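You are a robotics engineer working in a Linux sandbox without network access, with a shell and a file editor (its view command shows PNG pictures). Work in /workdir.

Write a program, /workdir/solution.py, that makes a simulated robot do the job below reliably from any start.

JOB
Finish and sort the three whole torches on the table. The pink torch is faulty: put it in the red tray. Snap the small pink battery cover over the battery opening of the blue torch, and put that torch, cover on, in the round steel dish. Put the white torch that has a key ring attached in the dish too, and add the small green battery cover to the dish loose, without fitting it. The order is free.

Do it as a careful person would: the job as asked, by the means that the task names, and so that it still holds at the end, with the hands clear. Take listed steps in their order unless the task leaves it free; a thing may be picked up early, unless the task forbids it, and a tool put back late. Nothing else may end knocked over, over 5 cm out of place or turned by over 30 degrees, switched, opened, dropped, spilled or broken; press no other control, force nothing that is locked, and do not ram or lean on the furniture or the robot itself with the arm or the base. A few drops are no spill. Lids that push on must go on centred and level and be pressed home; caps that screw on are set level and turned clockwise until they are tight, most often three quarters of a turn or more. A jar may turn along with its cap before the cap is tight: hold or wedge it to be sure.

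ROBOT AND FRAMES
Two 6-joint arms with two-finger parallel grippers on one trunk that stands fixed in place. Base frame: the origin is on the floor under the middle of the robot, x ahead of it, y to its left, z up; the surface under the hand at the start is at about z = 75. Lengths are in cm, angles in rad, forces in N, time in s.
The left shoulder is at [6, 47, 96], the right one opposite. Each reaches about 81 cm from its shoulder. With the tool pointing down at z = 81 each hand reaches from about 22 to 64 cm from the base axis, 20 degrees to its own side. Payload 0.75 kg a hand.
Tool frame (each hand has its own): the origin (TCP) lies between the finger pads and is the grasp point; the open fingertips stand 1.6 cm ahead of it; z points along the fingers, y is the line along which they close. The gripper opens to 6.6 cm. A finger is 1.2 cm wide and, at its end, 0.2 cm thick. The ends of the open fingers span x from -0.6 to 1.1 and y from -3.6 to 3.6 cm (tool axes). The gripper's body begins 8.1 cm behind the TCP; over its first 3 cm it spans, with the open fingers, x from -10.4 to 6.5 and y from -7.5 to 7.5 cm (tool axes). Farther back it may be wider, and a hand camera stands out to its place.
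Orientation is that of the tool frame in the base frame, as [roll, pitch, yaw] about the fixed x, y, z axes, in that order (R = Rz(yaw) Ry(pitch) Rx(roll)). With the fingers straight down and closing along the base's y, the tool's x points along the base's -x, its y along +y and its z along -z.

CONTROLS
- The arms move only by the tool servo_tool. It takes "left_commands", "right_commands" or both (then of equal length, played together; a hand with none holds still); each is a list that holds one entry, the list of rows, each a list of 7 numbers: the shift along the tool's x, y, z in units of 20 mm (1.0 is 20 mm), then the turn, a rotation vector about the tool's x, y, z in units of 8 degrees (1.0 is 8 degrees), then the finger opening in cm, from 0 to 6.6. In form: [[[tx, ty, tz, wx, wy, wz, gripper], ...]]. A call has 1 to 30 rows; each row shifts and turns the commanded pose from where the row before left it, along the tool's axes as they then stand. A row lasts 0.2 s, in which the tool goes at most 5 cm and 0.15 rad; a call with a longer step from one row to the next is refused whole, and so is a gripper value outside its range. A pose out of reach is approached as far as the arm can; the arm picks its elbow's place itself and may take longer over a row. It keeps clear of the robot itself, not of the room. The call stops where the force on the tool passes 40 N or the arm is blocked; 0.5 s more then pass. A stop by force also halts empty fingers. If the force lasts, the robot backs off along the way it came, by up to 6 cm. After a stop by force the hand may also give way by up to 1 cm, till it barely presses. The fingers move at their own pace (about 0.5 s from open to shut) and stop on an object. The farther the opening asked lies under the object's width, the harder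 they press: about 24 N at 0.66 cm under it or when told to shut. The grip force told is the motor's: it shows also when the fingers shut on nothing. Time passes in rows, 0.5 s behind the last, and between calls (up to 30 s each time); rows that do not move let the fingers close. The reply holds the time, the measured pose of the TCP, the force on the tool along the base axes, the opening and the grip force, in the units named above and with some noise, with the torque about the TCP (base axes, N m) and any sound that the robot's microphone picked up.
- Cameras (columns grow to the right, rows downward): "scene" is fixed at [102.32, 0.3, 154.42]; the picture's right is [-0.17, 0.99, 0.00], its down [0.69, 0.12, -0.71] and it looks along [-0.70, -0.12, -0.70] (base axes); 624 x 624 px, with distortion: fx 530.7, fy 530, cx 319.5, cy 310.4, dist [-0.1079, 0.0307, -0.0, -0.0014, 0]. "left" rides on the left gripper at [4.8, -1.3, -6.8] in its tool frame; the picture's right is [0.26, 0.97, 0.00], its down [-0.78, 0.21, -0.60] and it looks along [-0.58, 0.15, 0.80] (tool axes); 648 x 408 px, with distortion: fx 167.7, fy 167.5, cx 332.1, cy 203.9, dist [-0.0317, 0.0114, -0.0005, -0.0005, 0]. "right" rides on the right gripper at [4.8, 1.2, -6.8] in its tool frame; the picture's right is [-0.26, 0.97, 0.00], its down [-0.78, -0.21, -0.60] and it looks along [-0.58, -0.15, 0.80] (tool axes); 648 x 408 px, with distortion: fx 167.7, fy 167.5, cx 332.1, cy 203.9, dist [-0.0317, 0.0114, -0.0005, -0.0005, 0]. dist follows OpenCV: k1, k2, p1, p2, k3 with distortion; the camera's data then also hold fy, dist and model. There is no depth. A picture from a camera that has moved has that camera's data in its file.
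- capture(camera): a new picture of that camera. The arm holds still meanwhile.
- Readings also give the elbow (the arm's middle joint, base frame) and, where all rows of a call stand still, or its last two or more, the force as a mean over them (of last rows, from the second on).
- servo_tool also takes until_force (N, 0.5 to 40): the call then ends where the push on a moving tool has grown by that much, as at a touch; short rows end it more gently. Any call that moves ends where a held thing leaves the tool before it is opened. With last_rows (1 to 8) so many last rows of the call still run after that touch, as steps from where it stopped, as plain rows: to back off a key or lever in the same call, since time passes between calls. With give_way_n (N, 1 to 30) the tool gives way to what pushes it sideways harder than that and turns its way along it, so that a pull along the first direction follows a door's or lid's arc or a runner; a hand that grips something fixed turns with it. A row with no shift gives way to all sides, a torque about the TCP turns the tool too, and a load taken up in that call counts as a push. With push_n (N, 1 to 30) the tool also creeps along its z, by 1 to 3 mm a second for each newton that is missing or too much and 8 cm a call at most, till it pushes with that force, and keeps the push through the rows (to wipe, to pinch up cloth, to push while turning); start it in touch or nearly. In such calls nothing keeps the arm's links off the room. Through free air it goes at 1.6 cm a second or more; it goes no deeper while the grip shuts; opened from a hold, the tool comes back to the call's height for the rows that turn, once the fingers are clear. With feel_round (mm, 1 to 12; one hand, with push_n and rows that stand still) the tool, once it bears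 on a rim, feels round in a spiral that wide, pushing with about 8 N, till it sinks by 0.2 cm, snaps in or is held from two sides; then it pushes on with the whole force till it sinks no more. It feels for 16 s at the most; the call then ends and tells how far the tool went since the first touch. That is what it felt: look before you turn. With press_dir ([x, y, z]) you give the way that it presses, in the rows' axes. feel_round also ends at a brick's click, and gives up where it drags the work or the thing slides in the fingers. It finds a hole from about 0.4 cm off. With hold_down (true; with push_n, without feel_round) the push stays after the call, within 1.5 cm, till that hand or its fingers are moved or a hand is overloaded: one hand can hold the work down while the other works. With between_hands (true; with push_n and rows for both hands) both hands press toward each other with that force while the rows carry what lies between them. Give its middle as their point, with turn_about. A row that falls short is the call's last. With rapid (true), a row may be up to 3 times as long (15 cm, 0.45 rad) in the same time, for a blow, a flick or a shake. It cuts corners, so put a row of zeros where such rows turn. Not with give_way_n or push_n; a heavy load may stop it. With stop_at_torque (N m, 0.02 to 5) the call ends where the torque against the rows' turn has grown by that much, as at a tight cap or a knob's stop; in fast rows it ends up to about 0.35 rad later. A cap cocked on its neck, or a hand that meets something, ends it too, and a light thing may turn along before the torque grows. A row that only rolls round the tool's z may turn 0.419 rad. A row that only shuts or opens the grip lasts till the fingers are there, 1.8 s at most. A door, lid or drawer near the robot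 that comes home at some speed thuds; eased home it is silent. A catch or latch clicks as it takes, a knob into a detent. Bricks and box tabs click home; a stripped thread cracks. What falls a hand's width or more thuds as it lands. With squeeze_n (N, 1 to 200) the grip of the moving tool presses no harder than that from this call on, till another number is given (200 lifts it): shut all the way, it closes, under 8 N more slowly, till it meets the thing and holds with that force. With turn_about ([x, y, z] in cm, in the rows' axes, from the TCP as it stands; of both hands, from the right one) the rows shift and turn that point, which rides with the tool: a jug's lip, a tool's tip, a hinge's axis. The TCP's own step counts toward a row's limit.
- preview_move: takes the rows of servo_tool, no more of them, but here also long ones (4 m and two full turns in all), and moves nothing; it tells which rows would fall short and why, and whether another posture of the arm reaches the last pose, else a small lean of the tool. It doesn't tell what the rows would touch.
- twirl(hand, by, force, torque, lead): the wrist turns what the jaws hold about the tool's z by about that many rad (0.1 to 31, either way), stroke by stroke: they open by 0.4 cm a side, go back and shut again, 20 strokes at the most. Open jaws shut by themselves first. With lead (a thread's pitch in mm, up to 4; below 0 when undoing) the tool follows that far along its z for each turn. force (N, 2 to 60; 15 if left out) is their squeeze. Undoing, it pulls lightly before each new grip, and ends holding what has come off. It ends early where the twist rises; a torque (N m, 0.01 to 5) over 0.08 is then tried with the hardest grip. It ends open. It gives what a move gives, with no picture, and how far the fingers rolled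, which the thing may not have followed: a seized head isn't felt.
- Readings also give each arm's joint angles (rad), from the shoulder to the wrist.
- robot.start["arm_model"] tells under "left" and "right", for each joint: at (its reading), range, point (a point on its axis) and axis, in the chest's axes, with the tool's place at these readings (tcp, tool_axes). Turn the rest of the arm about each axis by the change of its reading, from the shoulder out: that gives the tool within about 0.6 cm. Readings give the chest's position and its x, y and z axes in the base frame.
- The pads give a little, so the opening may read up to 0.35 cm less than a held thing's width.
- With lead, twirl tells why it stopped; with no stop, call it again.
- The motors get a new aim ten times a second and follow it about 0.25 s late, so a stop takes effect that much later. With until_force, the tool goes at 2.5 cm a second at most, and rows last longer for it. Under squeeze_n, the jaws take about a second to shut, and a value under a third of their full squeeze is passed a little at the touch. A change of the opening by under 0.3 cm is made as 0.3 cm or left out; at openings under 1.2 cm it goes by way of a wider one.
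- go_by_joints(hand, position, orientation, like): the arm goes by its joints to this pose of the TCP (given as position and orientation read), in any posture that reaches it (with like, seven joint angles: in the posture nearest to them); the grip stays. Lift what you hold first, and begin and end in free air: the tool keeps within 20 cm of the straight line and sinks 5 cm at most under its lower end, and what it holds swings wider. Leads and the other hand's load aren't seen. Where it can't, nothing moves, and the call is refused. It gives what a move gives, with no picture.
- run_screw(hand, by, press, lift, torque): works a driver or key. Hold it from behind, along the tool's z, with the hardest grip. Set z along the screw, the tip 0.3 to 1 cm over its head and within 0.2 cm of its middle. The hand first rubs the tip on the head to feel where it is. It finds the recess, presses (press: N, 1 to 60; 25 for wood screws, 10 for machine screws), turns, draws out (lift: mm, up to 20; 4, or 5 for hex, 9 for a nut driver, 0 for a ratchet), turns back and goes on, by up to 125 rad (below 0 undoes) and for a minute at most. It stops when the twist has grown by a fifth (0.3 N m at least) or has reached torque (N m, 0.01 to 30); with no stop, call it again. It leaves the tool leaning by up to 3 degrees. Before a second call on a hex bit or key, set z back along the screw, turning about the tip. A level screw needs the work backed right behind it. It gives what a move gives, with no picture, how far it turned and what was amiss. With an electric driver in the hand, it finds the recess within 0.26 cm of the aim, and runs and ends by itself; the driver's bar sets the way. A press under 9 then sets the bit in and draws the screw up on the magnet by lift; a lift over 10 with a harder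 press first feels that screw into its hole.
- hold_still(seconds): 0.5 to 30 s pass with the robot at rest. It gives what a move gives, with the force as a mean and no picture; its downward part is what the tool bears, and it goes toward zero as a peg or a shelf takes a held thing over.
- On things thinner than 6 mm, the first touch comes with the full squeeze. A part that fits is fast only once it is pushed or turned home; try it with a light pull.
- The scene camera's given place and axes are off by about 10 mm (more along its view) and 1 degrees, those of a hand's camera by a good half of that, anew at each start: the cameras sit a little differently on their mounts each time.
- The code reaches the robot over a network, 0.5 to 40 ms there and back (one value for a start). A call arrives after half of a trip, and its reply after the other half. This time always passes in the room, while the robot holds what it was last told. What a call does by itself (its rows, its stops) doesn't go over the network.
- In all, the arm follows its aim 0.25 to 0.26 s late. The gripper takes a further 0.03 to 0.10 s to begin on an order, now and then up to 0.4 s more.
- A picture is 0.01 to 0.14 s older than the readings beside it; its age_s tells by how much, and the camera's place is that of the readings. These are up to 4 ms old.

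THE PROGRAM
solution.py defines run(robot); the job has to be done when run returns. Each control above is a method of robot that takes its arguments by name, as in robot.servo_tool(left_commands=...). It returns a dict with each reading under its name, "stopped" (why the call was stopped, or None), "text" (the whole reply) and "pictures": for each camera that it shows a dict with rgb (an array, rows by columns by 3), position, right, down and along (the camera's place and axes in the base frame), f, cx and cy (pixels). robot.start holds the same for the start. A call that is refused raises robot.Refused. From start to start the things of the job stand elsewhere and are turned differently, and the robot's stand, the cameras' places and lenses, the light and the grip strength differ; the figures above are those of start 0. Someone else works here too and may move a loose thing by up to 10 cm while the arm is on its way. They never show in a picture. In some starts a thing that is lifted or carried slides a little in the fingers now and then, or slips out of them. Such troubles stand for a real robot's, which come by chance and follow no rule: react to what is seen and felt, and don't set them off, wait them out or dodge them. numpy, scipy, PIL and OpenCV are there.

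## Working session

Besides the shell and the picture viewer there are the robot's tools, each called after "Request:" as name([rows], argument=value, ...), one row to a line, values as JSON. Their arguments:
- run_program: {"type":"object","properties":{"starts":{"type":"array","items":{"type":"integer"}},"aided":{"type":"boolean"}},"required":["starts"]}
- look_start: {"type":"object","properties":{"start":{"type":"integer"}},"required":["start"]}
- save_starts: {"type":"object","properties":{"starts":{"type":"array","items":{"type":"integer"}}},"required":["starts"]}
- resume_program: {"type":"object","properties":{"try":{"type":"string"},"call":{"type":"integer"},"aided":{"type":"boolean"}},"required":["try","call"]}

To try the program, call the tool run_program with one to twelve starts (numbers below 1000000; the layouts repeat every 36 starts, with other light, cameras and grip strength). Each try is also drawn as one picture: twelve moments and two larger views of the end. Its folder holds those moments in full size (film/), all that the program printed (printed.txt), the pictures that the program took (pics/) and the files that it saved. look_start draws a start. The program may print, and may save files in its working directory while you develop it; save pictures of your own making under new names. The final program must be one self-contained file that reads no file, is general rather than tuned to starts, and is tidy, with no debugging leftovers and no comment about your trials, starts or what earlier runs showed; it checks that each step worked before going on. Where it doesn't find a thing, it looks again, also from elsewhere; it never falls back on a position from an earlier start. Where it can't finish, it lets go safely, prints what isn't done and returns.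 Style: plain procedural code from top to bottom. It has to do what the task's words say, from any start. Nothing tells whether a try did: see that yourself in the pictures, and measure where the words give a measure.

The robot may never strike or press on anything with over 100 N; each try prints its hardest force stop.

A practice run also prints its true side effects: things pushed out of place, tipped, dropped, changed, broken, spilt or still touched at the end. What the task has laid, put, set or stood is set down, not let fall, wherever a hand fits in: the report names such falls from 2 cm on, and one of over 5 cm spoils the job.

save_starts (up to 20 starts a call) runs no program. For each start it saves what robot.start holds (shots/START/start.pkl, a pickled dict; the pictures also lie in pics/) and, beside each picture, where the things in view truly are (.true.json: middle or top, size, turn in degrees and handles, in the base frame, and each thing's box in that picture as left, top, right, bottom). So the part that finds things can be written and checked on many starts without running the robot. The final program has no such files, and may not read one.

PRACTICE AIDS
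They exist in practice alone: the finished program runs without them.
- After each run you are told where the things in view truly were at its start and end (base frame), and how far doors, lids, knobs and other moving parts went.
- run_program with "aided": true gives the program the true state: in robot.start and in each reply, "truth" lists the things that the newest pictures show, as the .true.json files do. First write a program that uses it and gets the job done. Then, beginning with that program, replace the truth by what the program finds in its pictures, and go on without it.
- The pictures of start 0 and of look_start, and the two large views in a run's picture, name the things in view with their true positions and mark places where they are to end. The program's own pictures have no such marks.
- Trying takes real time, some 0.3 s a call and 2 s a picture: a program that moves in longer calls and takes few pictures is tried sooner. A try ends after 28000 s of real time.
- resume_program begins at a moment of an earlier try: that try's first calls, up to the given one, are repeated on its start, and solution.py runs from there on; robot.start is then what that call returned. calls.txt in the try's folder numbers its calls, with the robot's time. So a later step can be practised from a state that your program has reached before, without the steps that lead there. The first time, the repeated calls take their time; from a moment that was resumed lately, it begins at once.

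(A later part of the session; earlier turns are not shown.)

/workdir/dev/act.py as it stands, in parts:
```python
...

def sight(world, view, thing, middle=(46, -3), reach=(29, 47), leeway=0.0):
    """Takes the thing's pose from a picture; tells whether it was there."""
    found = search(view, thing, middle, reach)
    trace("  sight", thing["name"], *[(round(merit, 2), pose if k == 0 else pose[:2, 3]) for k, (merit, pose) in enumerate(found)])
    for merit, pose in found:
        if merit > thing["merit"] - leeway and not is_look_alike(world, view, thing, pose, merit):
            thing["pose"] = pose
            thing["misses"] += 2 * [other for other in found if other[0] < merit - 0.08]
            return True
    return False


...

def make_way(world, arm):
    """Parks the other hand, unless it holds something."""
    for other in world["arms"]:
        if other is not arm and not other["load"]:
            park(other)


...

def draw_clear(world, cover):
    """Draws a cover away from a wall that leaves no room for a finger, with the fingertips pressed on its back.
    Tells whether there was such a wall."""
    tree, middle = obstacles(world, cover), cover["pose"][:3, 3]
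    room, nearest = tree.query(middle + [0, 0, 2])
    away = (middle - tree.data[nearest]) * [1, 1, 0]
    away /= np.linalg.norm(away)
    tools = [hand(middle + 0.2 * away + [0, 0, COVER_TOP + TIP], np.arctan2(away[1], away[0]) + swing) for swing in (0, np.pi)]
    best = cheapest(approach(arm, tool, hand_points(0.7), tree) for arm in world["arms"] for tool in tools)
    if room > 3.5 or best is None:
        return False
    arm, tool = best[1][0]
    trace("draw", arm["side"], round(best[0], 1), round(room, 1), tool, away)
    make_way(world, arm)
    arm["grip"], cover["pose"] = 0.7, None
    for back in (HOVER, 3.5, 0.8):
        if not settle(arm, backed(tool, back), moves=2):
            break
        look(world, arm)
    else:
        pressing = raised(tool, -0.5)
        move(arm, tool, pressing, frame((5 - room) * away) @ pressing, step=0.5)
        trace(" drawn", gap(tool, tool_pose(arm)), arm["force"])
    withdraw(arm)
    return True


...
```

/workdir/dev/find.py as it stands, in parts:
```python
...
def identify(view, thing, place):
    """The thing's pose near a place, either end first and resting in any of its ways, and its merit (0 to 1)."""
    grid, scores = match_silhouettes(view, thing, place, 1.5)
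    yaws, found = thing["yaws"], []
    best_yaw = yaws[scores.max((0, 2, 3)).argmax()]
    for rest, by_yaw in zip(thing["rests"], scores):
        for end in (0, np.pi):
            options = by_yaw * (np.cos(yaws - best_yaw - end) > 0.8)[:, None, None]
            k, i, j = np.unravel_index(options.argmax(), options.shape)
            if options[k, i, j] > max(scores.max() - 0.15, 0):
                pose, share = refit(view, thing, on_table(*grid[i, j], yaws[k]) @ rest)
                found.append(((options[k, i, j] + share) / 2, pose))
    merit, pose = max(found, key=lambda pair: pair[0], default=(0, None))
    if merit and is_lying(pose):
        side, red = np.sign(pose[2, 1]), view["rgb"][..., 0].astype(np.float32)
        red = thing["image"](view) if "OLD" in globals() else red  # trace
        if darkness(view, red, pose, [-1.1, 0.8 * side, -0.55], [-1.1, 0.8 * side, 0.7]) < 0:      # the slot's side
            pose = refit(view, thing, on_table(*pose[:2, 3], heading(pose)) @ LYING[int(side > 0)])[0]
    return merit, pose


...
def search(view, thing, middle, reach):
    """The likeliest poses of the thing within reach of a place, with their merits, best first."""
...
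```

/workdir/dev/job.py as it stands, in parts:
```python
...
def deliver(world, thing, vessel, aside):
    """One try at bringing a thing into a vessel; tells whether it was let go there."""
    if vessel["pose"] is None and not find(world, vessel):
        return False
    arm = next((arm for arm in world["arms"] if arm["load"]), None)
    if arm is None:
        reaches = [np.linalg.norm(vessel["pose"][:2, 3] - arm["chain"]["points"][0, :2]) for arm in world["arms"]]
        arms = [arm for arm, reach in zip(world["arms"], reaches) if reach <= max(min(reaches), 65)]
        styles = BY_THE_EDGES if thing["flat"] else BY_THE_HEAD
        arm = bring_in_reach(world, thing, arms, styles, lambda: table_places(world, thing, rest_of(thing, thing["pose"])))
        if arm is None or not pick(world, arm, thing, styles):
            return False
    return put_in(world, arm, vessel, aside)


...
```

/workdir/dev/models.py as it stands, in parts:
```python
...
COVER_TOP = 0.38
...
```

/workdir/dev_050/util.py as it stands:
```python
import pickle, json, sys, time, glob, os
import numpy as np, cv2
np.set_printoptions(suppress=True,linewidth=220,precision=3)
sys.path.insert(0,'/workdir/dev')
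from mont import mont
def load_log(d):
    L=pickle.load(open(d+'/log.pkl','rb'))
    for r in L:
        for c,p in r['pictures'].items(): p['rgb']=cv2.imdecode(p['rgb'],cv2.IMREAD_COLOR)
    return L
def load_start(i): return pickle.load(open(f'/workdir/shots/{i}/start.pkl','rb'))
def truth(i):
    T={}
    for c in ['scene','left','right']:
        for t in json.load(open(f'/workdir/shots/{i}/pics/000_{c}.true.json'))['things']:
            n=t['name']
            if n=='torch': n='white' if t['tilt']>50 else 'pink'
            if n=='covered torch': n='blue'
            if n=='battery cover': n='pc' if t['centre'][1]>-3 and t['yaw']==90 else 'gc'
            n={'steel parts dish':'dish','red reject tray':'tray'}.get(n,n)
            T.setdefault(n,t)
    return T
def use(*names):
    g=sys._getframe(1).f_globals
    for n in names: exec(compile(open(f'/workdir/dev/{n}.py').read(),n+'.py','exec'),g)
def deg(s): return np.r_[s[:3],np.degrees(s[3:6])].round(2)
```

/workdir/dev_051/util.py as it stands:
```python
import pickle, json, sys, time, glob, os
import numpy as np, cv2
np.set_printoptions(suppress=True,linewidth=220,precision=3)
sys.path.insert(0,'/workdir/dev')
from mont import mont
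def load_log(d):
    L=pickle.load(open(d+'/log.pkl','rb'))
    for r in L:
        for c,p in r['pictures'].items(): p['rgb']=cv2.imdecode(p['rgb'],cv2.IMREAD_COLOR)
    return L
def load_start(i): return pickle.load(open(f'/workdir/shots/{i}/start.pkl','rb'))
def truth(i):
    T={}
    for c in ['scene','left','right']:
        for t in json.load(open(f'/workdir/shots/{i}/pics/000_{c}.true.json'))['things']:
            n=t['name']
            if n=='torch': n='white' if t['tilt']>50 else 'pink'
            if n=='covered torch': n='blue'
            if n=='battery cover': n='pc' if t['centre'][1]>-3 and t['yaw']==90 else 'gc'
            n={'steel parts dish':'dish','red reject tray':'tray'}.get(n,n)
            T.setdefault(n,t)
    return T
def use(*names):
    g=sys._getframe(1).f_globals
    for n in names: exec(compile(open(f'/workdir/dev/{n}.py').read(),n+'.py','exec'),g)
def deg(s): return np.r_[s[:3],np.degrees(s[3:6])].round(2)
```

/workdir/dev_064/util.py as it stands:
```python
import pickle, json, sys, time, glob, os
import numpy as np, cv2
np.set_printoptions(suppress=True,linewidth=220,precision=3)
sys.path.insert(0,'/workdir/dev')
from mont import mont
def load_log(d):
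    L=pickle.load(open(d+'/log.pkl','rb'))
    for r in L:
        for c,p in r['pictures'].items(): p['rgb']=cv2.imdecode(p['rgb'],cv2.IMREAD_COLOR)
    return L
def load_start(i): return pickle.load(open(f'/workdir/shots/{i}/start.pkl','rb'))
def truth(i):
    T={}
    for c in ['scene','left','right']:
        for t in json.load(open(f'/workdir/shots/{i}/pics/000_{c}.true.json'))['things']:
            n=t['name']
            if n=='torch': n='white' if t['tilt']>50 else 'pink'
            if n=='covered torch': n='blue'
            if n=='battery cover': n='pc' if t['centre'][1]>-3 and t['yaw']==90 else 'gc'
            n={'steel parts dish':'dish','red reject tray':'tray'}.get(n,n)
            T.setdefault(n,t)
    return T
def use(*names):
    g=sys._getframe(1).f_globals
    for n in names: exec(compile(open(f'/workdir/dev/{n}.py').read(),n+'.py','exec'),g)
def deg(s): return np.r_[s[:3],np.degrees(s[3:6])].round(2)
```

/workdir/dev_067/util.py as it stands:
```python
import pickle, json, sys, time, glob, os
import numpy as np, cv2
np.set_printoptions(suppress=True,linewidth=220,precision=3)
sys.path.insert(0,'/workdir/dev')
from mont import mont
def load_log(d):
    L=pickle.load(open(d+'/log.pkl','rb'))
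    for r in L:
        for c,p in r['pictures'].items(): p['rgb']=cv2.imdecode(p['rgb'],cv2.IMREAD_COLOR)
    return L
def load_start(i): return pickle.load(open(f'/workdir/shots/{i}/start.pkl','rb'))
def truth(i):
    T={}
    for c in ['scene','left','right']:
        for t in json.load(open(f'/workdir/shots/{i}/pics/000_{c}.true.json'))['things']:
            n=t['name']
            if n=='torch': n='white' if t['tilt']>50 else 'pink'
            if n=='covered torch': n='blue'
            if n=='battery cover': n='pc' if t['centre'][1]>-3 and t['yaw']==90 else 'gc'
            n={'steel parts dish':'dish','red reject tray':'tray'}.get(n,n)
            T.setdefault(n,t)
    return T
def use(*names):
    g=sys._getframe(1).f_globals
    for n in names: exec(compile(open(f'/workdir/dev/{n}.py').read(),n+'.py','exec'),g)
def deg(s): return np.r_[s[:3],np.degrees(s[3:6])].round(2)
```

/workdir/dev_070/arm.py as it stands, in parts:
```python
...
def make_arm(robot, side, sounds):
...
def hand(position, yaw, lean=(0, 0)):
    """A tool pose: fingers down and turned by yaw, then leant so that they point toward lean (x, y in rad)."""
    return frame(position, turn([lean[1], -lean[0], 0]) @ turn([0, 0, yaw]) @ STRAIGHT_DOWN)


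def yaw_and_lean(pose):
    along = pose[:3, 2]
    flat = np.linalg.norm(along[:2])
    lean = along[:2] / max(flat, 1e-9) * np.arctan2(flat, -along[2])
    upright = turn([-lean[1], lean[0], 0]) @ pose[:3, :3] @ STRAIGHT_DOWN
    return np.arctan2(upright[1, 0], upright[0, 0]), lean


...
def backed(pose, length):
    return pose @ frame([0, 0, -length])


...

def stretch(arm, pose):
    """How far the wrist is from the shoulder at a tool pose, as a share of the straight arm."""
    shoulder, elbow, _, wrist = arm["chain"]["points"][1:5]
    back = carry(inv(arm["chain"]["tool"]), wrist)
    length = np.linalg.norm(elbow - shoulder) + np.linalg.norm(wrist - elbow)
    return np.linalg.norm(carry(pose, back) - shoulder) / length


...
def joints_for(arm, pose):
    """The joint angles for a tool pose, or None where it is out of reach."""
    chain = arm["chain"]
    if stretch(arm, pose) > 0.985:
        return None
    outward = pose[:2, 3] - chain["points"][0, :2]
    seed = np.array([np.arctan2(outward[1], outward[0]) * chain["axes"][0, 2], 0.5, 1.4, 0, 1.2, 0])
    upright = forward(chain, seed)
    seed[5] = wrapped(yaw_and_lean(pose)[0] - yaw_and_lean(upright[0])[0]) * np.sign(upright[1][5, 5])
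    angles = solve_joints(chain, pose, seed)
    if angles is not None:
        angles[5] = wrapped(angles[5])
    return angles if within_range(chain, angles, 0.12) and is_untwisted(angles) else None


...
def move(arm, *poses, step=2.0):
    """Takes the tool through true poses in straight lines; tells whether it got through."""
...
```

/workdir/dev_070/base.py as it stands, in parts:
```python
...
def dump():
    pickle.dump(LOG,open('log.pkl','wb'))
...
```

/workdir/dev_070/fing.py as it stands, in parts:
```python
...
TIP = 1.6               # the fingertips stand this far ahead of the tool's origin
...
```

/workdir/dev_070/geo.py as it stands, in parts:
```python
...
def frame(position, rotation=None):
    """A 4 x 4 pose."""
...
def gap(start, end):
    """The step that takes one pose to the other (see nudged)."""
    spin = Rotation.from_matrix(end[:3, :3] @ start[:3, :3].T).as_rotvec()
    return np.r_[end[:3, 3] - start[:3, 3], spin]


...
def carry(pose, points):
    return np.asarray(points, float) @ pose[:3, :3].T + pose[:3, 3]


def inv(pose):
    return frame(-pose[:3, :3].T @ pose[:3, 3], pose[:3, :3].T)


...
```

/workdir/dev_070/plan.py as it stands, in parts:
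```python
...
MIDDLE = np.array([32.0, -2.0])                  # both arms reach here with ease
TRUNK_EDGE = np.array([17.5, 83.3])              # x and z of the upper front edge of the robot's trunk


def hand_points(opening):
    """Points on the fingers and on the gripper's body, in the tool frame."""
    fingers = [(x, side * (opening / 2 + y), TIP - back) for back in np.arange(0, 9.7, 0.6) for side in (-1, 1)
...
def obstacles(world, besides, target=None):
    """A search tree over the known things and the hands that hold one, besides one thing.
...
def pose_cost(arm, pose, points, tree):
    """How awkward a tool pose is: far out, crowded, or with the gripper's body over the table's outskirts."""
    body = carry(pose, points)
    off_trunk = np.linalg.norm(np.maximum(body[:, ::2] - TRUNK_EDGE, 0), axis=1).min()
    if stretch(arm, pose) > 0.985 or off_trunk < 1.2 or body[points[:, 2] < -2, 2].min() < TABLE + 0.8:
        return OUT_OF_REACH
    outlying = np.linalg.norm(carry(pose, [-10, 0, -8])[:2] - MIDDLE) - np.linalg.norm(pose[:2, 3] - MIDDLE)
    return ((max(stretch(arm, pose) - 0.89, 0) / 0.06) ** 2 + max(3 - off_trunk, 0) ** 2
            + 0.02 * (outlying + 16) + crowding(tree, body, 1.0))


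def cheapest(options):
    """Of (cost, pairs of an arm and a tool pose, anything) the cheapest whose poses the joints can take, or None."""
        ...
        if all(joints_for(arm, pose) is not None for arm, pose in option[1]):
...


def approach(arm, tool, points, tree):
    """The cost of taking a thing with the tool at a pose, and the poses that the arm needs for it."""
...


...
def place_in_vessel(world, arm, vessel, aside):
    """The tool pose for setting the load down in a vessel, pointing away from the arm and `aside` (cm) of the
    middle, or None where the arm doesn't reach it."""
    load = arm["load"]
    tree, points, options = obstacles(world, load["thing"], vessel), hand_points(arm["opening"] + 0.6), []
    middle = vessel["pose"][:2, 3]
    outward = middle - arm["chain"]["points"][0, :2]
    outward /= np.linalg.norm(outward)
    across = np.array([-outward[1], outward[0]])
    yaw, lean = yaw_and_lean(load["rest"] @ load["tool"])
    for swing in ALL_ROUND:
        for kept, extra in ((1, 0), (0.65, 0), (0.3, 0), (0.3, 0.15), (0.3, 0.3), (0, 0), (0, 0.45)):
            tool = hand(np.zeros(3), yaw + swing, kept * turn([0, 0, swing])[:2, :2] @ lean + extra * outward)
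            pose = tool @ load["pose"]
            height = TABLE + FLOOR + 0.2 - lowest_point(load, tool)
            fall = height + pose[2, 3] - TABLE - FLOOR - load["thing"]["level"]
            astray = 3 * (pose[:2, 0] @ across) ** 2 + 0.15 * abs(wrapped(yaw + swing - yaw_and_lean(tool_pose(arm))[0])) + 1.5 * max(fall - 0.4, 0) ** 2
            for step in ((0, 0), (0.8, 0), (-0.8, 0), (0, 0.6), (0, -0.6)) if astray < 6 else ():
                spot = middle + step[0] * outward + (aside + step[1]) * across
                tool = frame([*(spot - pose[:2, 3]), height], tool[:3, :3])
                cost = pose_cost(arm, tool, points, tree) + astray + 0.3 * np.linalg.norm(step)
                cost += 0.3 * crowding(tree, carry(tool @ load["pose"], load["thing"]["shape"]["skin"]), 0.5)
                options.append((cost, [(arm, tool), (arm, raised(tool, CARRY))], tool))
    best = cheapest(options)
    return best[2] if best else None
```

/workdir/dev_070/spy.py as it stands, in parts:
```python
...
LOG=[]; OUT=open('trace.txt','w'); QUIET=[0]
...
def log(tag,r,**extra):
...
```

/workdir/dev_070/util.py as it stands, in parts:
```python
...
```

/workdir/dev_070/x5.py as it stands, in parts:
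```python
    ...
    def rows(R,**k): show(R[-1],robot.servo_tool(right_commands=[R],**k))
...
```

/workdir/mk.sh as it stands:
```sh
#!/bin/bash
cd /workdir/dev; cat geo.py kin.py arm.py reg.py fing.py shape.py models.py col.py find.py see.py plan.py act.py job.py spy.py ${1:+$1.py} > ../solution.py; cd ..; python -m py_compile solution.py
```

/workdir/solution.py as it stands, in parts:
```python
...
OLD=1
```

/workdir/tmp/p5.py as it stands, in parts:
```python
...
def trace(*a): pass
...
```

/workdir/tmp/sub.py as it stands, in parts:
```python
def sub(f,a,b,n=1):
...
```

```bash
cd /workdir; grep -l preview dev/*.py; grep -h -B3 -A8 preview dev/x*.py dev/e*.py | head -70; python - <<'E'
import pickle,numpy as np
L=pickle.load(open('/workdir/runs/071_start13/log.pkl','rb'))
print(L[0]['arm_model']['right']); print(L[68]['text'])
E
```

```text
dev/e9.py
dev/hook.py
dev/x3.py
dev/x4.py
    world=restore(robot,'024_start0/s171'); placer,holder=world['arms']
    torch=holder["load"]["thing"]["pose"]
    def prev(tag,aims):
        rows,_=rows_between(placer['aim'],aims,0); r=robot.robot.preview_move(left_commands=[rows]); trace(tag,len(rows),r['text'][:260].replace('\n',' | '))
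    a=placer['aim']
    prev('down',[raised(a,-k) for k in range(1,7)])
    prev('tail',[frame([0,-k,0])@a for k in range(1,7)])
    prev('x+',[frame([k,0,0])@a for k in range(1,7)])
    prev('x-',[frame([-k,0,0])@a for k in range(1,7)])
    prev('up',[raised(a,k) for k in range(1,7)])
    for d in (-10,10,20):
        b=nudged(a,np.r_[0,0,0,np.radians(-d),0,0]); prev(('lean more',d),[b]+[raised(b,-k) for k in range(1,7)])
--
            start=arm['aim']; rows=[]
            for p in [goal]+[frame([-k*0.6,0,0])@goal for k in range(1,30)]:
                w=gap(start,p); st=start[:3,:3].T@w.reshape(2,3).T; rows.append([*map(float,st[:,0]/2),*map(float,st[:,1]/np.radians(8)),3.0]); start=p
            t=robot.robot.preview_move(**{side+'_commands':[rows]})['text']
            import re; m=re.search(r'\(row (\d+): ([^;]*); short by ([\d.]+)',t)
            if m:
                x=34-(int(m[1])-1)*0.6+float(m[3]); p=frame([x-34,0,0])@goal; out.append((side,p,m[2])); trace(side,yaw,lean,round(x,1),m[2])
            else: trace(side,yaw,lean,t[:80])
        park(arm)
    pickle.dump(out,open('guard.pkl','wb'))
--
        print(move(L,PLb(35,10)),move(R,PR),move(R,PR)); r0=R['read'].copy()
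        for b in (35,30,25,20,15,10,5,0):
            rows,_=rows_between(L['aim'],[PLb(b,k) for k in(6,3,2,1,0)],1.2)
            print(b,len(rows),robot.preview_move(left_commands=[rows])['text'][:150])
        for b in (35,30,25,20,15,10,5):
            ok=move(L,PLb(b)); take_readings(R,LOG[-1]); print(b,ok,deg(gap(PLb(b),L['read'])),deg(gap(r0,R['read'])),L['force'],R['force'])
            if b in(35,20): robot.capture(camera='scene'); robot.capture(camera='left'); robot.capture(camera='right')
            if np.linalg.norm(gap(r0,R['read'])[:3])>0.5: break
    except Exception: traceback.print_exc()
    dump()
{'at': [0.67736, 0.00593, 0.0, 1.42925, 0.00157, 1.71496, 0.67666], 'range': [[-3.05433, 3.05433], [-1.81514, 1.22173], [0.0, 0.0], [0.03491, 3.10669], [-3.05433, 3.05433], [-1.8326, 2.19911], [-3.05433, 3.05433]], 'point': [[6.0, -47.0, -4.81], [6.0, -47.0, 0.0], [6.0, -47.0, 0.0], [10.78, -43.16, 29.96], [26.22, -30.74, 32.67], [33.94, -24.53, 34.02], [33.86, -24.57, 23.55]], 'axis': [[0.0, 0.0, 1.0], [-0.6267, 0.7792, 0.0], [0.0, 0.0, 0.0], [-0.6267, 0.7792, 0.0], [0.7721, 0.621, 0.1352], [-0.6269, 0.7791, 0.0016], [-0.0076, -0.0041, -1.0]], 'slides': [False, False, False, False, False, False, False], 'tcp': [33.8, -24.61, 14.05], 'tool_axes': [[-1.0, -0.0001, 0.0068], [-0.0001, 1.0, -0.0041], [-0.0068, -0.0041, -1.0]]}
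clock: 165.1
left_position: [27.9, 36.95, 100.14]
left_orientation: [3.075, -0.03, -3.138]
left_force: [0.0, 0.4, 0.0]
left_wrist_torque: [-0.02, 0.03, -0.01]
left_opening: 3.3
left_grasp_force: 0.0
left_joint angles: [0.468, -0.332, 0.0, 2.112, -0.045, 1.419, 0.478]
left_elbow: [2.3, 48.91, 126.29]
right_position: [23.65, -40.05, 81.24]
right_orientation: [3.133, -0.073, 1.717]
right_force: [2.5, 0.7, 8.3]
right_wrist_torque: [-0.17, 0.41, 0.15]
right_opening: 2.68
right_grasp_force: 0.0
right_joint angles: [0.3, -0.119, 0.0, 2.693, 0.136, 0.55, 1.607]
right_elbow: [8.3, -46.29, 126.5]
right hand out of reach, approached as far as the arm can: row 6 (row 6: the arm would meet the robot's body; short by 0.9 cm and 0.0 rad)
right joints allow a turn about the tool's z of: [0.873, -3.316]
chest position: [0.01, -0.01, 96.0]
chest axes: [[1.0, 0.0, 0.0], [0.0, 1.0, 0.0], [0.0, 0.0, 1.0]]
```

```bash
cd /workdir; cat > dev/x9.py <<'E'

def run(robot):
    import re
    arm=make_arm(robot,'right',[]); out=[]
    for yaw in (0,45,90,135,180,-45,-90,-135):
      ok=move(arm,hand([36,-36,92],np.radians(yaw)))
      for y in (-54,-47,-40,-33,-26,-15):
        line=[]
        for z in (76.6,80.1,85.6):
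            goal=hand([34,y,z],np.radians(yaw))
            start=arm['aim']; rows=[]
            for p in [goal]+[frame([-k*0.7,0,0])@goal for k in range(1,30)]:
                w=gap(start,p); st=start[:3,:3].T@w.reshape(2,3).T; rows.append([*map(float,st[:,0]/2),*map(float,st[:,1]/np.radians(8)),2.7]); start=p
            t=robot.preview_move(right_commands=[rows])['text']
            m=re.search(r'\(row (\d+): ([^;]*); short by ([\d.]+)',t)
            if m:
                x=34-(int(m[1])-1)*0.7+float(m[3]); out.append((frame([x-34,0,0])@goal,m[2])); line.append((round(x,1),m[2][-12:]))
            else: line.append(t[:30])
        print(yaw,ok,y,line)
    pickle.dump(out,open('guard.pkl','wb'))
E
./mk.sh x9
```

```text
(no output)
```

Request:
run_program(starts=[13], aided=true)

```text
start 13: the program ran to its end; ended at 35 s after 153 calls; force stops 0; side effects: none; picture: runs/072_start13/film.png
truly, at the start (base frame, cm): torch middle [41.8, -3.3, 76.5], turned -134.0 degrees; red reject tray middle [38.6, 27.9, 76.7], turned -165.0 degrees; covered torch middle [32.7, -16.1, 76.5], turned -13.0 degrees; steel parts dish middle [49.4, -14.9, 76.7], turned -90.0 degrees; battery cover middle [24.2, -30.7, 75.2], turned -31.0 degrees; torch middle [65.0, -32.9, 76.2], turned -69.0 degrees; battery cover middle [35.0, 0.0, 75.2], turned 90.0 degrees; mating upper half middle [57.0, 3.8, 75.7], turned 41.0 degrees; lower shell middle [58.5, -0.1, 75.7], turned 71.0 degrees; light module middle [58.4, -6.1, 75.7], turned -131.0 degrees; light module middle [58.1, -11.9, 75.5], turned -96.0 degrees; mating upper half middle [63.0, -0.6, 75.7], turned -166.0 degrees; light module middle [61.6, -7.7, 75.7], turned -106.0 degrees;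 mating upper half middle [64.9, 3.5, 75.5], turned 161.0 degrees; mating upper half middle [64.1, -3.6, 75.9], turned 112.0 degrees; light module middle [62.3, -10.5, 75.7], turned 59.0 degrees
truly, at the end (base frame, cm): torch middle [41.8, -3.3, 76.5], turned -134.0 degrees; red reject tray middle [38.6, 27.9, 76.7], turned -165.0 degrees; covered torch middle [32.7, -16.1, 76.5], turned -13.0 degrees; steel parts dish middle [49.4, -14.9, 76.7], turned -90.0 degrees; battery cover middle [24.2, -30.7, 75.2], turned -31.0 degrees; torch middle [65.0, -32.9, 76.2], turned -69.0 degrees; battery cover middle [35.0, 0.0, 75.2], turned 90.0 degrees; mating upper half middle [57.0, 3.8, 75.7], turned 41.0 degrees; lower shell middle [58.5, -0.1, 75.7], turned 71.0 degrees; hair tie middle [66.7, -46.2, 81.1], turned 90.0 degrees; light module middle [58.4, -6.1, 75.7], turned -131.0 degrees; tuck box lid middle [67.0, -47.0, 80.4], turned to -0.0 degrees (shut 0.0, open 150.0); tuck box middle [66.7, -47.0, 77.7], turned 90.0 degrees; light module middle [58.1, -11.9, 75.5], turned -96.0 degrees; mating upper half middle [63.0, -0.6, 75.7], turned -166.0 degrees; light module middle [62.0, -15.9, 75.5], turned -80.0 degrees
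truly, parts that move: tuck box lid turns from 0 (shut) to 150 (open) degrees: -0 at the start, -0 to -0 on the way, -0 at the end
 [(24.5, "robot's body"), (22.9, "robot's body"), (21.4, "robot's body")]
135 True -40 [(23.4, "robot's body"), (22.7, "robot's body"), (20.7, "robot's body")]
135 True -33 [(23.4, "robot's body"), (22.6, "robot's body"), 'every row is in reach']
135 True -26 [(23.4, "robot's body"), (22.5, "robot's body"), 'every row is in reach']
135 True -15 [(23.4, "robot's body"), (22.5, "robot's body"), 'every row is in reach']
180 True -54 [(45.9, 'he shoulder)'), (45.0, 'he shoulder)'), (43.7, 'he shoulder)')]
180 True -47 [(36.6, 'he shoulder)'), (36.3, 'he shoulder)'), (36.3, 'he shoulder)')]
180 True -40 [(26.8, "robot's body"), (24.9, "robot's body"), (17.9, "robot's body")]
180 True -33 [(20.2, "robot's body"), (19.4, "robot's body"), 'every row is in reach']
180 True -26 [(20.1, "robot's body"), (19.4, "robot's body"), 'every row is in reach']
180 True -15 [(20.2, "robot's body"), (19.4, "robot's body"), 'every row is in reach']
-45 True -54 [(23.4, "robot's body"), (22.5, "robot's body"), (16.9, "robot's body")]
-45 True -47 [(23.4, "robot's body"), (22.8, "robot's body"), (21.2, "robot's body")]
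-45 True -40 [(23.4, "robot's body"), (22.5, "robot's body"), (20.5, "robot's body")]
-45 True -33 [(23.4, "robot's body"), (22.3, "robot's body"), 'every row is in reach']
-45 True -26 [(23.4, "robot's body"), (22.3, "robot's body"), 'every row is in reach']
-45 True -15 [(23.3, "robot's body"), (22.3, "robot's body"), 'every row is in reach']
-90 True -54 [(23.7, "robot's body"), (23.5, "robot's body"), (21.3, "robot's body")]
-90 True -47 [(24.3, "robot's body"), (24.0, "robot's body"), (21.7, "robot's body")]
-90 True -40 [(23.6, "robot's body"), (23.1, "robot's body"), (20.7, "robot's body")]
-90 True -33 [(23.4, "robot's body"), (22.8, "robot's body"), 'every row is in reach']
-90 True -26 [(23.4, "robot's body"), (22.8, "robot's body"), 'every row is in reach']
-90 True -15 [(23.3, "robot's body"), (22.7, "robot's body"), 'every row is in reach']
-135 True -54 [(23.5, "robot's body"), (22.9, "robot's body"), (21.2, "robot's body")]
-135 True -47 [(24.8, "robot's body"), (23.3, "robot's body"), (20.9, "robot's body")]
-135 True -40 [(25.1, "robot's body"), (23.5, "robot's body"), (18.4, "robot's body")]
-135 True -33 [(23.3, "robot's body"), (22.4, "robot's body"), (21.5, 'he shoulder)')]
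-135 True -26 [(28.5, 'he shoulder)'), (29.2, 'he shoulder)'), (29.3, 'he shoulder)')]
-135 True -15 [(41.7, 'he shoulder)'), (41.3, 'he shoulder)'), (40.7, 'he shoulder)')]
```

```bash
cd /workdir; head -20 runs/072_start13/printed.txt | sed "s/\"robot's body\"/B/g; s/'every row is in reach'/ok/g"; cd tmp; cat > g3.py <<'E'
from o import *
G=pickle.load(open('/workdir/runs/072_start13/guard.pkl','rb'))
P=hand_points(2.7)
for p,why in G:
    if 'body' in why:
        b=carry(p,P); off=np.linalg.norm(np.maximum(b[:, ::2] - TRUNK_EDGE, 0), axis=1).min()
        print(p[:3,3].round(1),int(np.degrees(yaw_and_lean(p)[0])),round(off,1),round(np.linalg.norm(b[:,:2]-[6,-47],axis=1).min(),1),end=' | ')
E
python g3.py | fold -w 220
```

```text
0 True -54 [(22.6, B), (22.1, B), (18.4, B)]
0 True -47 [(23.0, B), (22.4, B), (18.6, B)]
0 True -40 [(20.4, B), (19.5, B), (18.0, B)]
0 True -33 [(20.2, B), (19.3, B), ok]
0 True -26 [(20.2, B), (19.3, B), ok]
0 True -15 [(20.3, B), (19.3, B), ok]
45 True -54 [(23.5, B), (22.9, B), (21.2, B)]
45 True -47 [(23.5, B), (22.7, B), (21.0, B)]
45 True -40 [(23.4, B), (22.5, B), (16.6, B)]
45 True -33 [(23.5, B), (22.5, B), ok]
45 True -26 [(23.4, B), (22.4, B), ok]
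45 True -15 [(23.5, B), (22.4, B), ok]
90 True -54 [(24.0, B), (23.6, B), (21.5, B)]
90 True -47 [(24.4, B), (24.0, B), (21.8, B)]
90 True -40 [(23.5, B), (23.1, B), (20.9, B)]
90 True -33 [(23.5, B), (23.0, B), ok]
90 True -26 [(23.5, B), (22.9, B), ok]
90 True -15 [(23.5, B), (22.9, B), ok]
135 True -54 [(25.5, B), (24.1, B), (19.1, B)]
135 True -47 [(24.5, B), (22.9, B), (21.4, B)]
[ 22.6 -54.   76.6] 0 1.4 10.9 | [ 22.1 -54.   80.1] 0 3.2 10.4 | [ 18.4 -54.   85.6] 0 0.8 7.1 | [ 23.  -47.   76.6] 0 1.4 10.5 | [ 22.4 -47.   80.1] 0 3.5 9.9 | [ 18.6 -47.   85.6] 0 0.9 6.1 | [ 20.4 -40.   76.6] 0 1.0
 8.9 | [ 19.5 -40.   80.1] 0 0.7 8.1 | [ 18.  -40.   85.6] 0 0.7 6.8 | [ 20.2 -33.   76.6] 0 0.8 13.4 | [ 19.3 -33.   80.1] 0 0.5 12.6 | [ 20.2 -26.   76.6] 0 0.8 17.9 | [ 19.3 -26.   80.1] 0 0.5 17.3 | [ 20.3 -15.   76.
6] 0 0.9 27.2 | [ 19.3 -15.   80.1] 0 0.5 26.8 | [ 23.5 -54.   76.6] 45 1.4 11.0 | [ 22.9 -54.   80.1] 45 1.7 10.4 | [ 21.2 -54.   85.6] 45 2.4 8.8 | [ 23.5 -47.   76.6] 45 1.4 11.0 | [ 22.7 -47.   80.1] 45 1.5 10.3 | [ 
21.  -47.   85.6] 45 2.2 8.6 | [ 23.4 -40.   76.6] 45 1.4 11.6 | [ 22.5 -40.   80.1] 45 1.3 10.8 | [ 16.6 -40.   85.6] 45 0.7 6.0 | [ 23.5 -33.   76.6] 45 1.4 15.8 | [ 22.5 -33.   80.1] 45 1.3 15.1 | [ 23.4 -26.   76.6] 
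45 1.4 20.7 | [ 22.4 -26.   80.1] 45 1.2 19.9 | [ 23.5 -15.   76.6] 45 1.4 29.4 | [ 22.4 -15.   80.1] 45 1.2 28.9 | [ 24.  -54.   76.6] 89 1.4 10.9 | [ 23.6 -54.   80.1] 89 2.2 10.5 | [ 21.5 -54.   85.6] 89 2.5 8.5 | [ 2
4.4 -47.   76.6] 89 1.4 10.9 | [ 24.  -47.   80.1] 89 2.6 10.5 | [ 21.8 -47.   85.6] 89 2.8 8.3 | [ 23.5 -40.   76.6] 89 1.4 11.0 | [ 23.1 -40.   80.1] 89 1.7 10.6 | [ 20.9 -40.   85.6] 89 2.0 8.7 | [ 23.5 -33.   76.6] 8
9 1.4 15.2 | [ 23.  -33.   80.1] 89 1.6 14.9 | [ 23.5 -26.   76.6] 89 1.4 20.5 | [ 22.9 -26.   80.1] 89 1.5 20.1 | [ 23.5 -15.   76.6] 89 1.4 29.3 | [ 22.9 -15.   80.1] 89 1.5 29.0 | [ 25.5 -54.   76.6] 135 1.4 10.2 | [ 
24.1 -54.   80.1] 135 2.2 8.8 | [ 19.1 -54.   85.6] 135 0.7 4.0 | [ 24.5 -47.   76.6] 135 1.4 10.4 | [ 22.9 -47.   80.1] 135 1.1 9.1 | [ 21.4 -47.   85.6] 135 2.5 7.7 | [ 23.4 -40.   76.6] 135 1.1 10.3 | [ 22.7 -40.   80
.1] 135 0.9 9.7 | [ 20.7 -40.   85.6] 135 1.9 8.0 | [ 23.4 -33.   76.6] 135 1.1 14.7 | [ 22.6 -33.   80.1] 135 0.8 14.1 | [ 23.4 -26.   76.6] 135 1.1 19.7 | [ 22.5 -26.   80.1] 135 0.8 19.0 | [ 23.4 -15.   76.6] 135 1.1 
28.5 | [ 22.5 -15.   80.1] 135 0.8 28.1 | [ 26.8 -40.   76.6] 180 1.4 11.1 | [ 24.9 -40.   80.1] 180 4.9 9.4 | [ 17.9 -40.   85.6] 180 0.7 4.3 | [ 20.2 -33.   76.6] 180 0.2 11.6 | [ 19.4 -33.   80.1] 180 0.0 11.4 | [ 20.
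1 -26.   76.6] 180 0.1 16.9 | [ 19.4 -26.   80.1] 180 0.0 16.5 | [ 20.2 -15.   76.6] 180 0.2 26.5 | [ 19.4 -15.   80.1] 180 0.0 26.2 | [ 23.4 -54.   76.6] -45 1.4 11.6 | [ 22.5 -54.   80.1] -45 1.3 10.8 | [ 16.9 -54.   8
5.6] -45 0.7 6.2 | [ 23.4 -47.   76.6] -45 1.4 10.9 | [ 22.8 -47.   80.1] -45 1.6 10.4 | [ 21.2 -47.   85.6] -45 2.4 8.8 | [ 23.4 -40.   76.6] -45 1.4 10.9 | [ 22.5 -40.   80.1] -45 1.3 10.0 | [ 20.5 -40.   85.6] -45 1.7
 8.2 | [ 23.4 -33.   76.6] -45 1.4 14.7 | [ 22.3 -33.   80.1] -45 1.2 14.0 | [ 23.4 -26.   76.6] -45 1.4 19.7 | [ 22.3 -26.   80.1] -45 1.2 18.9 | [ 23.3 -15.   76.6] -45 1.4 28.1 | [ 22.3 -15.   80.1] -45 1.2 27.6 | [ 2
3.7 -54.   76.6] -89 1.4 11.1 | [ 23.5 -54.   80.1] -89 2.1 11.0 | [ 21.3 -54.   85.6] -89 2.4 9.0 | [ 24.3 -47.   76.6] -89 1.4 10.8 | [ 24.  -47.   80.1] -89 2.6 10.5 | [ 21.7 -47.   85.6] -89 2.7 8.2 | [ 23.6 -40.   7
6.6] -89 1.4 10.5 | [ 23.1 -40.   80.1] -89 1.7 10.1 | [ 20.7 -40.   85.6] -89 1.8 7.8 | [ 23.4 -33.   76.6] -89 1.4 14.1 | [ 22.8 -33.   80.1] -89 1.4 13.7 | [ 23.4 -26.   76.6] -89 1.4 17.9 | [ 22.8 -26.   80.1] -89 1.
4 17.4 | [ 23.3 -15.   76.6] -89 1.4 25.9 | [ 22.7 -15.   80.1] -89 1.4 25.6 | [ 23.5 -54.   76.6] -135 1.2 10.4 | [ 22.9 -54.   80.1] -135 1.1 9.9 | [ 21.2 -54.   85.6] -135 2.3 8.4 | [ 24.8 -47.   76.6] -135 1.4 10.7 |
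 [ 23.3 -47.   80.1] -135 1.4 9.4 | [ 20.9 -47.   85.6] -135 2.1 7.2 | [ 25.1 -40.   76.6] -135 1.4 9.8 | [ 23.5 -40.   80.1] -135 1.6 8.2 | [ 18.4 -40.   85.6] -135 0.7 3.4 | [ 23.3 -33.   76.6] -135 1.0 11.8 | [ 22.4 -
33.   80.1] -135 0.7 11.1 | 
```

```bash
cd /workdir/tmp; ls ../runs/*/guard.pkl; cat > g3.py <<'E'
from o import *
P=hand_points(2.7)
KEEP=np.array([(x*(1+0.25*b),y*(4.9+0.17*b),-b) for b in (1,3,5,7) for x in (-1,1) for y in (-1,1)])
for f in glob.glob('/workdir/runs/*/guard.pkl'):
  G=pickle.load(open(f,'rb')); print(f)
  for g in G:
    p,why=g[-2:]
    if 'body' in why:
        def off(p):
            b=carry(p,np.vstack([P,KEEP])); return min(np.linalg.norm(np.maximum(b[:, ::2] - TRUNK_EDGE, 0), axis=1).min(),np.linalg.norm(np.abs(b[:,:2]-[6,0])-[0,47],axis=1).min()-11)
        xs=np.arange(-8,8,0.1); lim=[xs[np.argmax([off(frame([x,0,0])@p)>m for x in xs])] for m in (0.01,0.8)]
        y,l=yaw_and_lean(p)
        if f.count('072')==0 or p[1,3] in(-47,-40,-26) and p[2,3]<81: print(int(p[1,3]),int(np.degrees(y)),np.degrees(l).astype(int),np.round(lim,1),end=' | ')
  print()
E
python g3.py | fold -w 220
```

```text
../runs/029_start0/guard.pkl
../runs/072_start13/guard.pkl
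/workdir/runs/072_start13/guard.pkl
-47 0 [0 0] [0.6 1.4] | -47 0 [0 0] [1.2 2. ] | -40 0 [0 0] [2.4 3.3] | -40 0 [0 0] [3.3 4.2] | -26 0 [0 0] [-0.4  0.8] | -26 0 [0 0] [-0.   0.8] | -47 45 [0 0] [-0.  1.] | -47 45 [0 0] [0.8 1.7] | -40 45 [0 0] [-0.2  1.
1] | -40 45 [0 0] [0.3 1.2] | -26 45 [0 0] [-0.2  1.1] | -26 45 [0 0] [0.2 1. ] | -47 89 [0 0] [0.2 1. ] | -47 89 [0 0] [0.6 1.4] | -40 89 [0 0] [0.1 1. ] | -40 89 [0 0] [0.5 1.4] | -26 89 [0 0] [-0.2  0.9] | -26 89 [0 0
] [0.1 0.9] | -47 135 [0 0] [0.7 1.6] | -47 135 [0 0] [2.3 3.2] | -40 135 [0 0] [0.8 1.7] | -40 135 [0 0] [1.5 2.4] | -26 135 [0 0] [-0.2  1.1] | -26 135 [0 0] [0.1 0.9] | -40 180 [0 0] [-0.1  0.8] | -40 180 [0 0] [1.8 2
.7] | -26 180 [0 0] [-0.   0.9] | -26 180 [0 0] [0.3 1.1] | -47 -45 [0 0] [0.1 1.1] | -47 -45 [0 0] [0.7 1.6] | -40 -45 [0 0] [0.2 1.1] | -40 -45 [0 0] [1.1 1.9] | -26 -45 [0 0] [-0.2  1.1] | -26 -45 [0 0] [0.3 1.1] | -4
7 -89 [0 0] [0.3 1.1] | -47 -89 [0 0] [0.6 1.4] | -40 -89 [0 0] [0.5 1.4] | -40 -89 [0 0] [1.  1.9] | -26 -89 [0 0] [-0.1  1. ] | -26 -89 [0 0] [0.2 1. ] | -47 -135 [0 0] [0.4 1.3] | -47 -135 [0 0] [1.9 2.8] | -40 -135 [
0 0] [1.3 2.1] | -40 -135 [0 0] [2.9 3.7] | 
/workdir/runs/029_start0/guard.pkl
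6 0 [0 0] [-0.6  0.7] | 6 0 [-20   0] [-0.1  0.7] | 6 0 [  0 -28] [3.7 4.5] | 6 45 [0 0] [-0.3  1.1] | 6 45 [-20   0] [-0.3  0.5] | 6 45 [  0 -28] [0.8 1.6] | 6 89 [0 0] [-0.2  0.9] | 6 89 [-20   0] [0.2 1. ] | 6 89 [  0
 -28] [-0.1  0.7] | 6 135 [0 0] [-0.3  1.1] | 6 180 [0 0] [-0.3  0.7] | 6 180 [-20   0] [0.2 1. ] | 6 180 [  0 -28] [ 7.5 -8. ] | 6 -89 [0 0] [-0.3  0.8] | 6 -89 [-20   0] [0.2 1. ] | 6 -89 [  0 -28] [-0.   0.8] | -6 0 [
0 0] [-0.5  0.8] | -6 89 [0 0] [-0.1  1. ] | 
```

```bash
cd /workdir/tmp; cat > ed.py <<'E'
from sub import sub
sub('plan.py','''TRUNK_EDGE = np.array([17.5, 83.3])              # x and z of the upper front edge of the robot's trunk
''','''TRUNK_EDGE = np.array([17.5, 83.3])              # x and z of the upper front edge of the robot's trunk
COLUMN = 11.0                                    # radius of the column under a shoulder
GUARDED = [(x * (1 + 0.25 * back), y * (4.9 + 0.17 * back), -back)      # the room that the robot keeps round the fingers
           for back, x, y in product((1, 3, 5, 7), (-1, 1), (-1, 1))]
''')
sub('plan.py','''    off_trunk = np.linalg.norm(np.maximum(body[:, ::2] - TRUNK_EDGE, 0), axis=1).min()
    if stretch(arm, pose) > 0.985 or off_trunk < 1.2 or body''','''    guarded = np.vstack([body, carry(pose, GUARDED)])
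    off_robot = min(np.linalg.norm(np.maximum(guarded[:, ::2] - TRUNK_EDGE, 0), axis=1).min(),
                    np.linalg.norm(guarded[:, :2] - shoulder(arm), axis=1).min() - COLUMN)
    if stretch(arm, pose) > 0.985 or off_robot < 0.9 or body''')
sub('plan.py','max(3 - off_trunk, 0) ** 2','max(2.7 - off_robot, 0) ** 2')
sub('plan.py','''outward = middle - arm["chain"]["points"][0, :2]''','outward = middle - shoulder(arm)')
sub('job.py','''vessel["pose"][:2, 3] - arm["chain"]["points"][0, :2])''','''vessel["pose"][:2, 3] - shoulder(arm))''')
sub('arm.py','''outward = pose[:2, 3] - chain["points"][0, :2]''','outward = pose[:2, 3] - shoulder(arm)')
sub('arm.py','''def stretch(arm, pose):
    """How far the wrist is from the shoulder at a tool pose, as a share of the straight arm."""
    shoulder, elbow, _, wrist = arm["chain"]["points"][1:5]
    back = carry(inv(arm["chain"]["tool"]), wrist)
    length = np.linalg.norm(elbow - shoulder) + np.linalg.norm(wrist - elbow)
    return np.linalg.norm(carry(pose, back) - shoulder) / length
''','''def shoulder(arm):
    """Where the arm's upright axis stands."""
    return arm["chain"]["points"][0, :2]


def stretch(arm, pose):
    """How far the wrist is from the shoulder at a tool pose, as a share of the straight arm."""
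    root, elbow, _, wrist = arm["chain"]["points"][1:5]
    back = carry(inv(arm["chain"]["tool"]), wrist)
    length = np.linalg.norm(elbow - root) + np.linalg.norm(wrist - elbow)
    return np.linalg.norm(carry(pose, back) - root) / length
''')
s=open('/workdir/dev/act.py').read()
a=s.index('def draw_clear'); b=s.index('    make_way(world, arm)\n    arm["grip"], cover["pose"] = 0.7')
s=s[:a]+'''def draw_clear(world, cover):
    """Draws a cover away from a wall that leaves no room for a finger, or from the robot's body, with the
    fingertips pressed on its back. Tells whether that was the trouble."""
    tree, middle = obstacles(world, cover), cover["pose"][:3, 3]
    walls = [(tree.data[tree.query(middle + [0, 0, 2])[1], :2], 5), ([TRUNK_EDGE[0], middle[1]], 10.5),
             *((shoulder(arm), COLUMN + 12) for arm in world["arms"])]
    length, away = max(((room - np.linalg.norm(middle[:2] - wall), np.r_[middle[:2] - wall, 0]) for wall, room in walls),
                       key=lambda pair: pair[0])
    away /= np.linalg.norm(away)
    options = []
    for arm, swing, lean in product(world["arms"], (0, np.pi), (0, 0.2, 0.4)):
        tip = hand(middle + 0.2 * away + [0, 0, COVER_TOP], np.arctan2(away[1], away[0]) + swing, -lean * away[:2])
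        cost, needs = approach(arm, backed(tip, TIP), hand_points(0.7), tree)
        options.append((cost + 5 * lean + pose_cost(arm, frame(length * away) @ needs[0][1], hand_points(0.7), tree), needs))
    best = cheapest(options)
    if length < 1.5 or best is None:
        return False
    arm, tool = best[1][0]
    trace("draw", arm["side"], round(best[0], 1), round(length, 1), tool, away)
'''+s[b:].replace('frame((5 - room) * away)','frame(length * away)')
open('/workdir/dev/act.py','w').write(s)
sub('act.py','middle=(46, -3), reach=(29, 47)','middle=(46, -5), reach=(29, 49)')
sub('find.py','''        red = thing["image"](view) if "OLD" in globals() else red  # trace
''','''        red = 300 - red if "OLD" in globals() and thing["name"] == "blue torch" and sum(l["tag"] == "capture" for l in LOG) < OLD else red  # trace
''')
E
python ed.py; cd ..; ./mk.sh; cat tmp/p5.py | head -40
```

```text
import sys; sys.path.insert(0,'dev')
from util import *
use('geo','kin','arm','reg','fing','shape','models','col','find','see','plan','act','job')
N={'pink torch':'pink','blue torch':'blue','white torch':'white','pink cover':'pc','green cover':'gc','dish':'dish','tray':'tray'}
def trace(*a): pass
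def P(p): return None if p is None else '(%.0f,%.0f,%.0f)'%(*p[:2,3],np.degrees(heading(p) if not is_on_lens(p) else np.arctan2(p[1,2],p[0,2])))
def grab(w,arm,th,styles):
    c,g=best_grip(arm,th,styles,obstacles(w,th))
    arm['load']=dict(g,thing=th,pose=inv(g['tool'])); arm['read']=th['pose']@g['tool']; arm['opening']=g['width']-.15
    return '%s%.1f[%d,%d,%d]'%(arm['side'][0],c,g['style'][0],*g['style'][1:3])
def job(i):
    class R: start=load_start(i)
    w={'arms':[make_arm(R,s,[]) for s in('left','right')],'things':make_things()}; T=truth(i); o=str(i); t0=time.time(); L,Rr=w['arms']
    for n in N:
        if N[n] not in T: continue
        t=T[N[n]]; th=w['things'][n]; th['pose']=on_table(*t['centre'][:2],np.radians(t['yaw']))@th['rests'][2 if n=='white torch' else 0]
    for n,v,aside in(('pink torch','tray',0),('green cover','dish',0),('white torch','dish',1.8)):
        th=w['things'][n]; ve=w['things'][v]
        if th['pose'] is None: continue
        d=[np.linalg.norm(ve['pose'][:2,3]-a['chain']['points'][0,:2]) for a in w['arms']]; arms=[a for a,x in zip(w['arms'],d) if x<=max(min(d),65)]
        st=BY_THE_EDGES if th['flat'] else BY_THE_HEAD
        c,arm=easiest_arm(w,th,arms,st)
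        if c<100: o+=' '+n[0]+':'+grab(w,arm,th,st)+('' if place_in_vessel(w,arm,ve,aside) is not None else 'NOPLACE'); arm['load']=None
        else: o+=' '+n[0]+':RELAY'
        th['pose']=None
    b=w['things']['blue torch']; o+=' |'
    for k in range(4):
        if is_lying(b['pose']) or easiest_arm(w,b,[Rr],FROM_TAIL)[0]>4:
            c,arm=easiest_arm(w,b,w['arms'],UPENDING); hc,h=easiest_arm(w,b,w['arms'],BY_THE_HEAD)
            if c>=min(hc+4,100):
                if hc>=100: o+=' STUCK'; break
                o+=' lay '+grab(w,h,b,BY_THE_HEAD); p=place_on_table(w,h,places_to_take(w,b,rest_of(b,b['pose']),Rr,FROM_TAIL[0])); h['load']=None; o+=str(P(p))
                if p is None: break
                s=i%2*2-1; b['pose']=on_table(*p[:2,3],heading(p))@frame([0,-2.4*s,0])@LYING[int(s<0)]
            else:
                o+=' up '+grab(w,arm,b,UPENDING); p=place_on_table(w,arm,places_to_take(w,b,ON_LENS,Rr,FROM_TAIL[0])); arm['load']=None; o+=str(P(p))
                if p is None: break
                b['pose']=p
        else:
            o+=' tail '+grab(w,Rr,b,FROM_TAIL); p=place_on_table(w,Rr,work_places(w)); o+=str(P(p))
```

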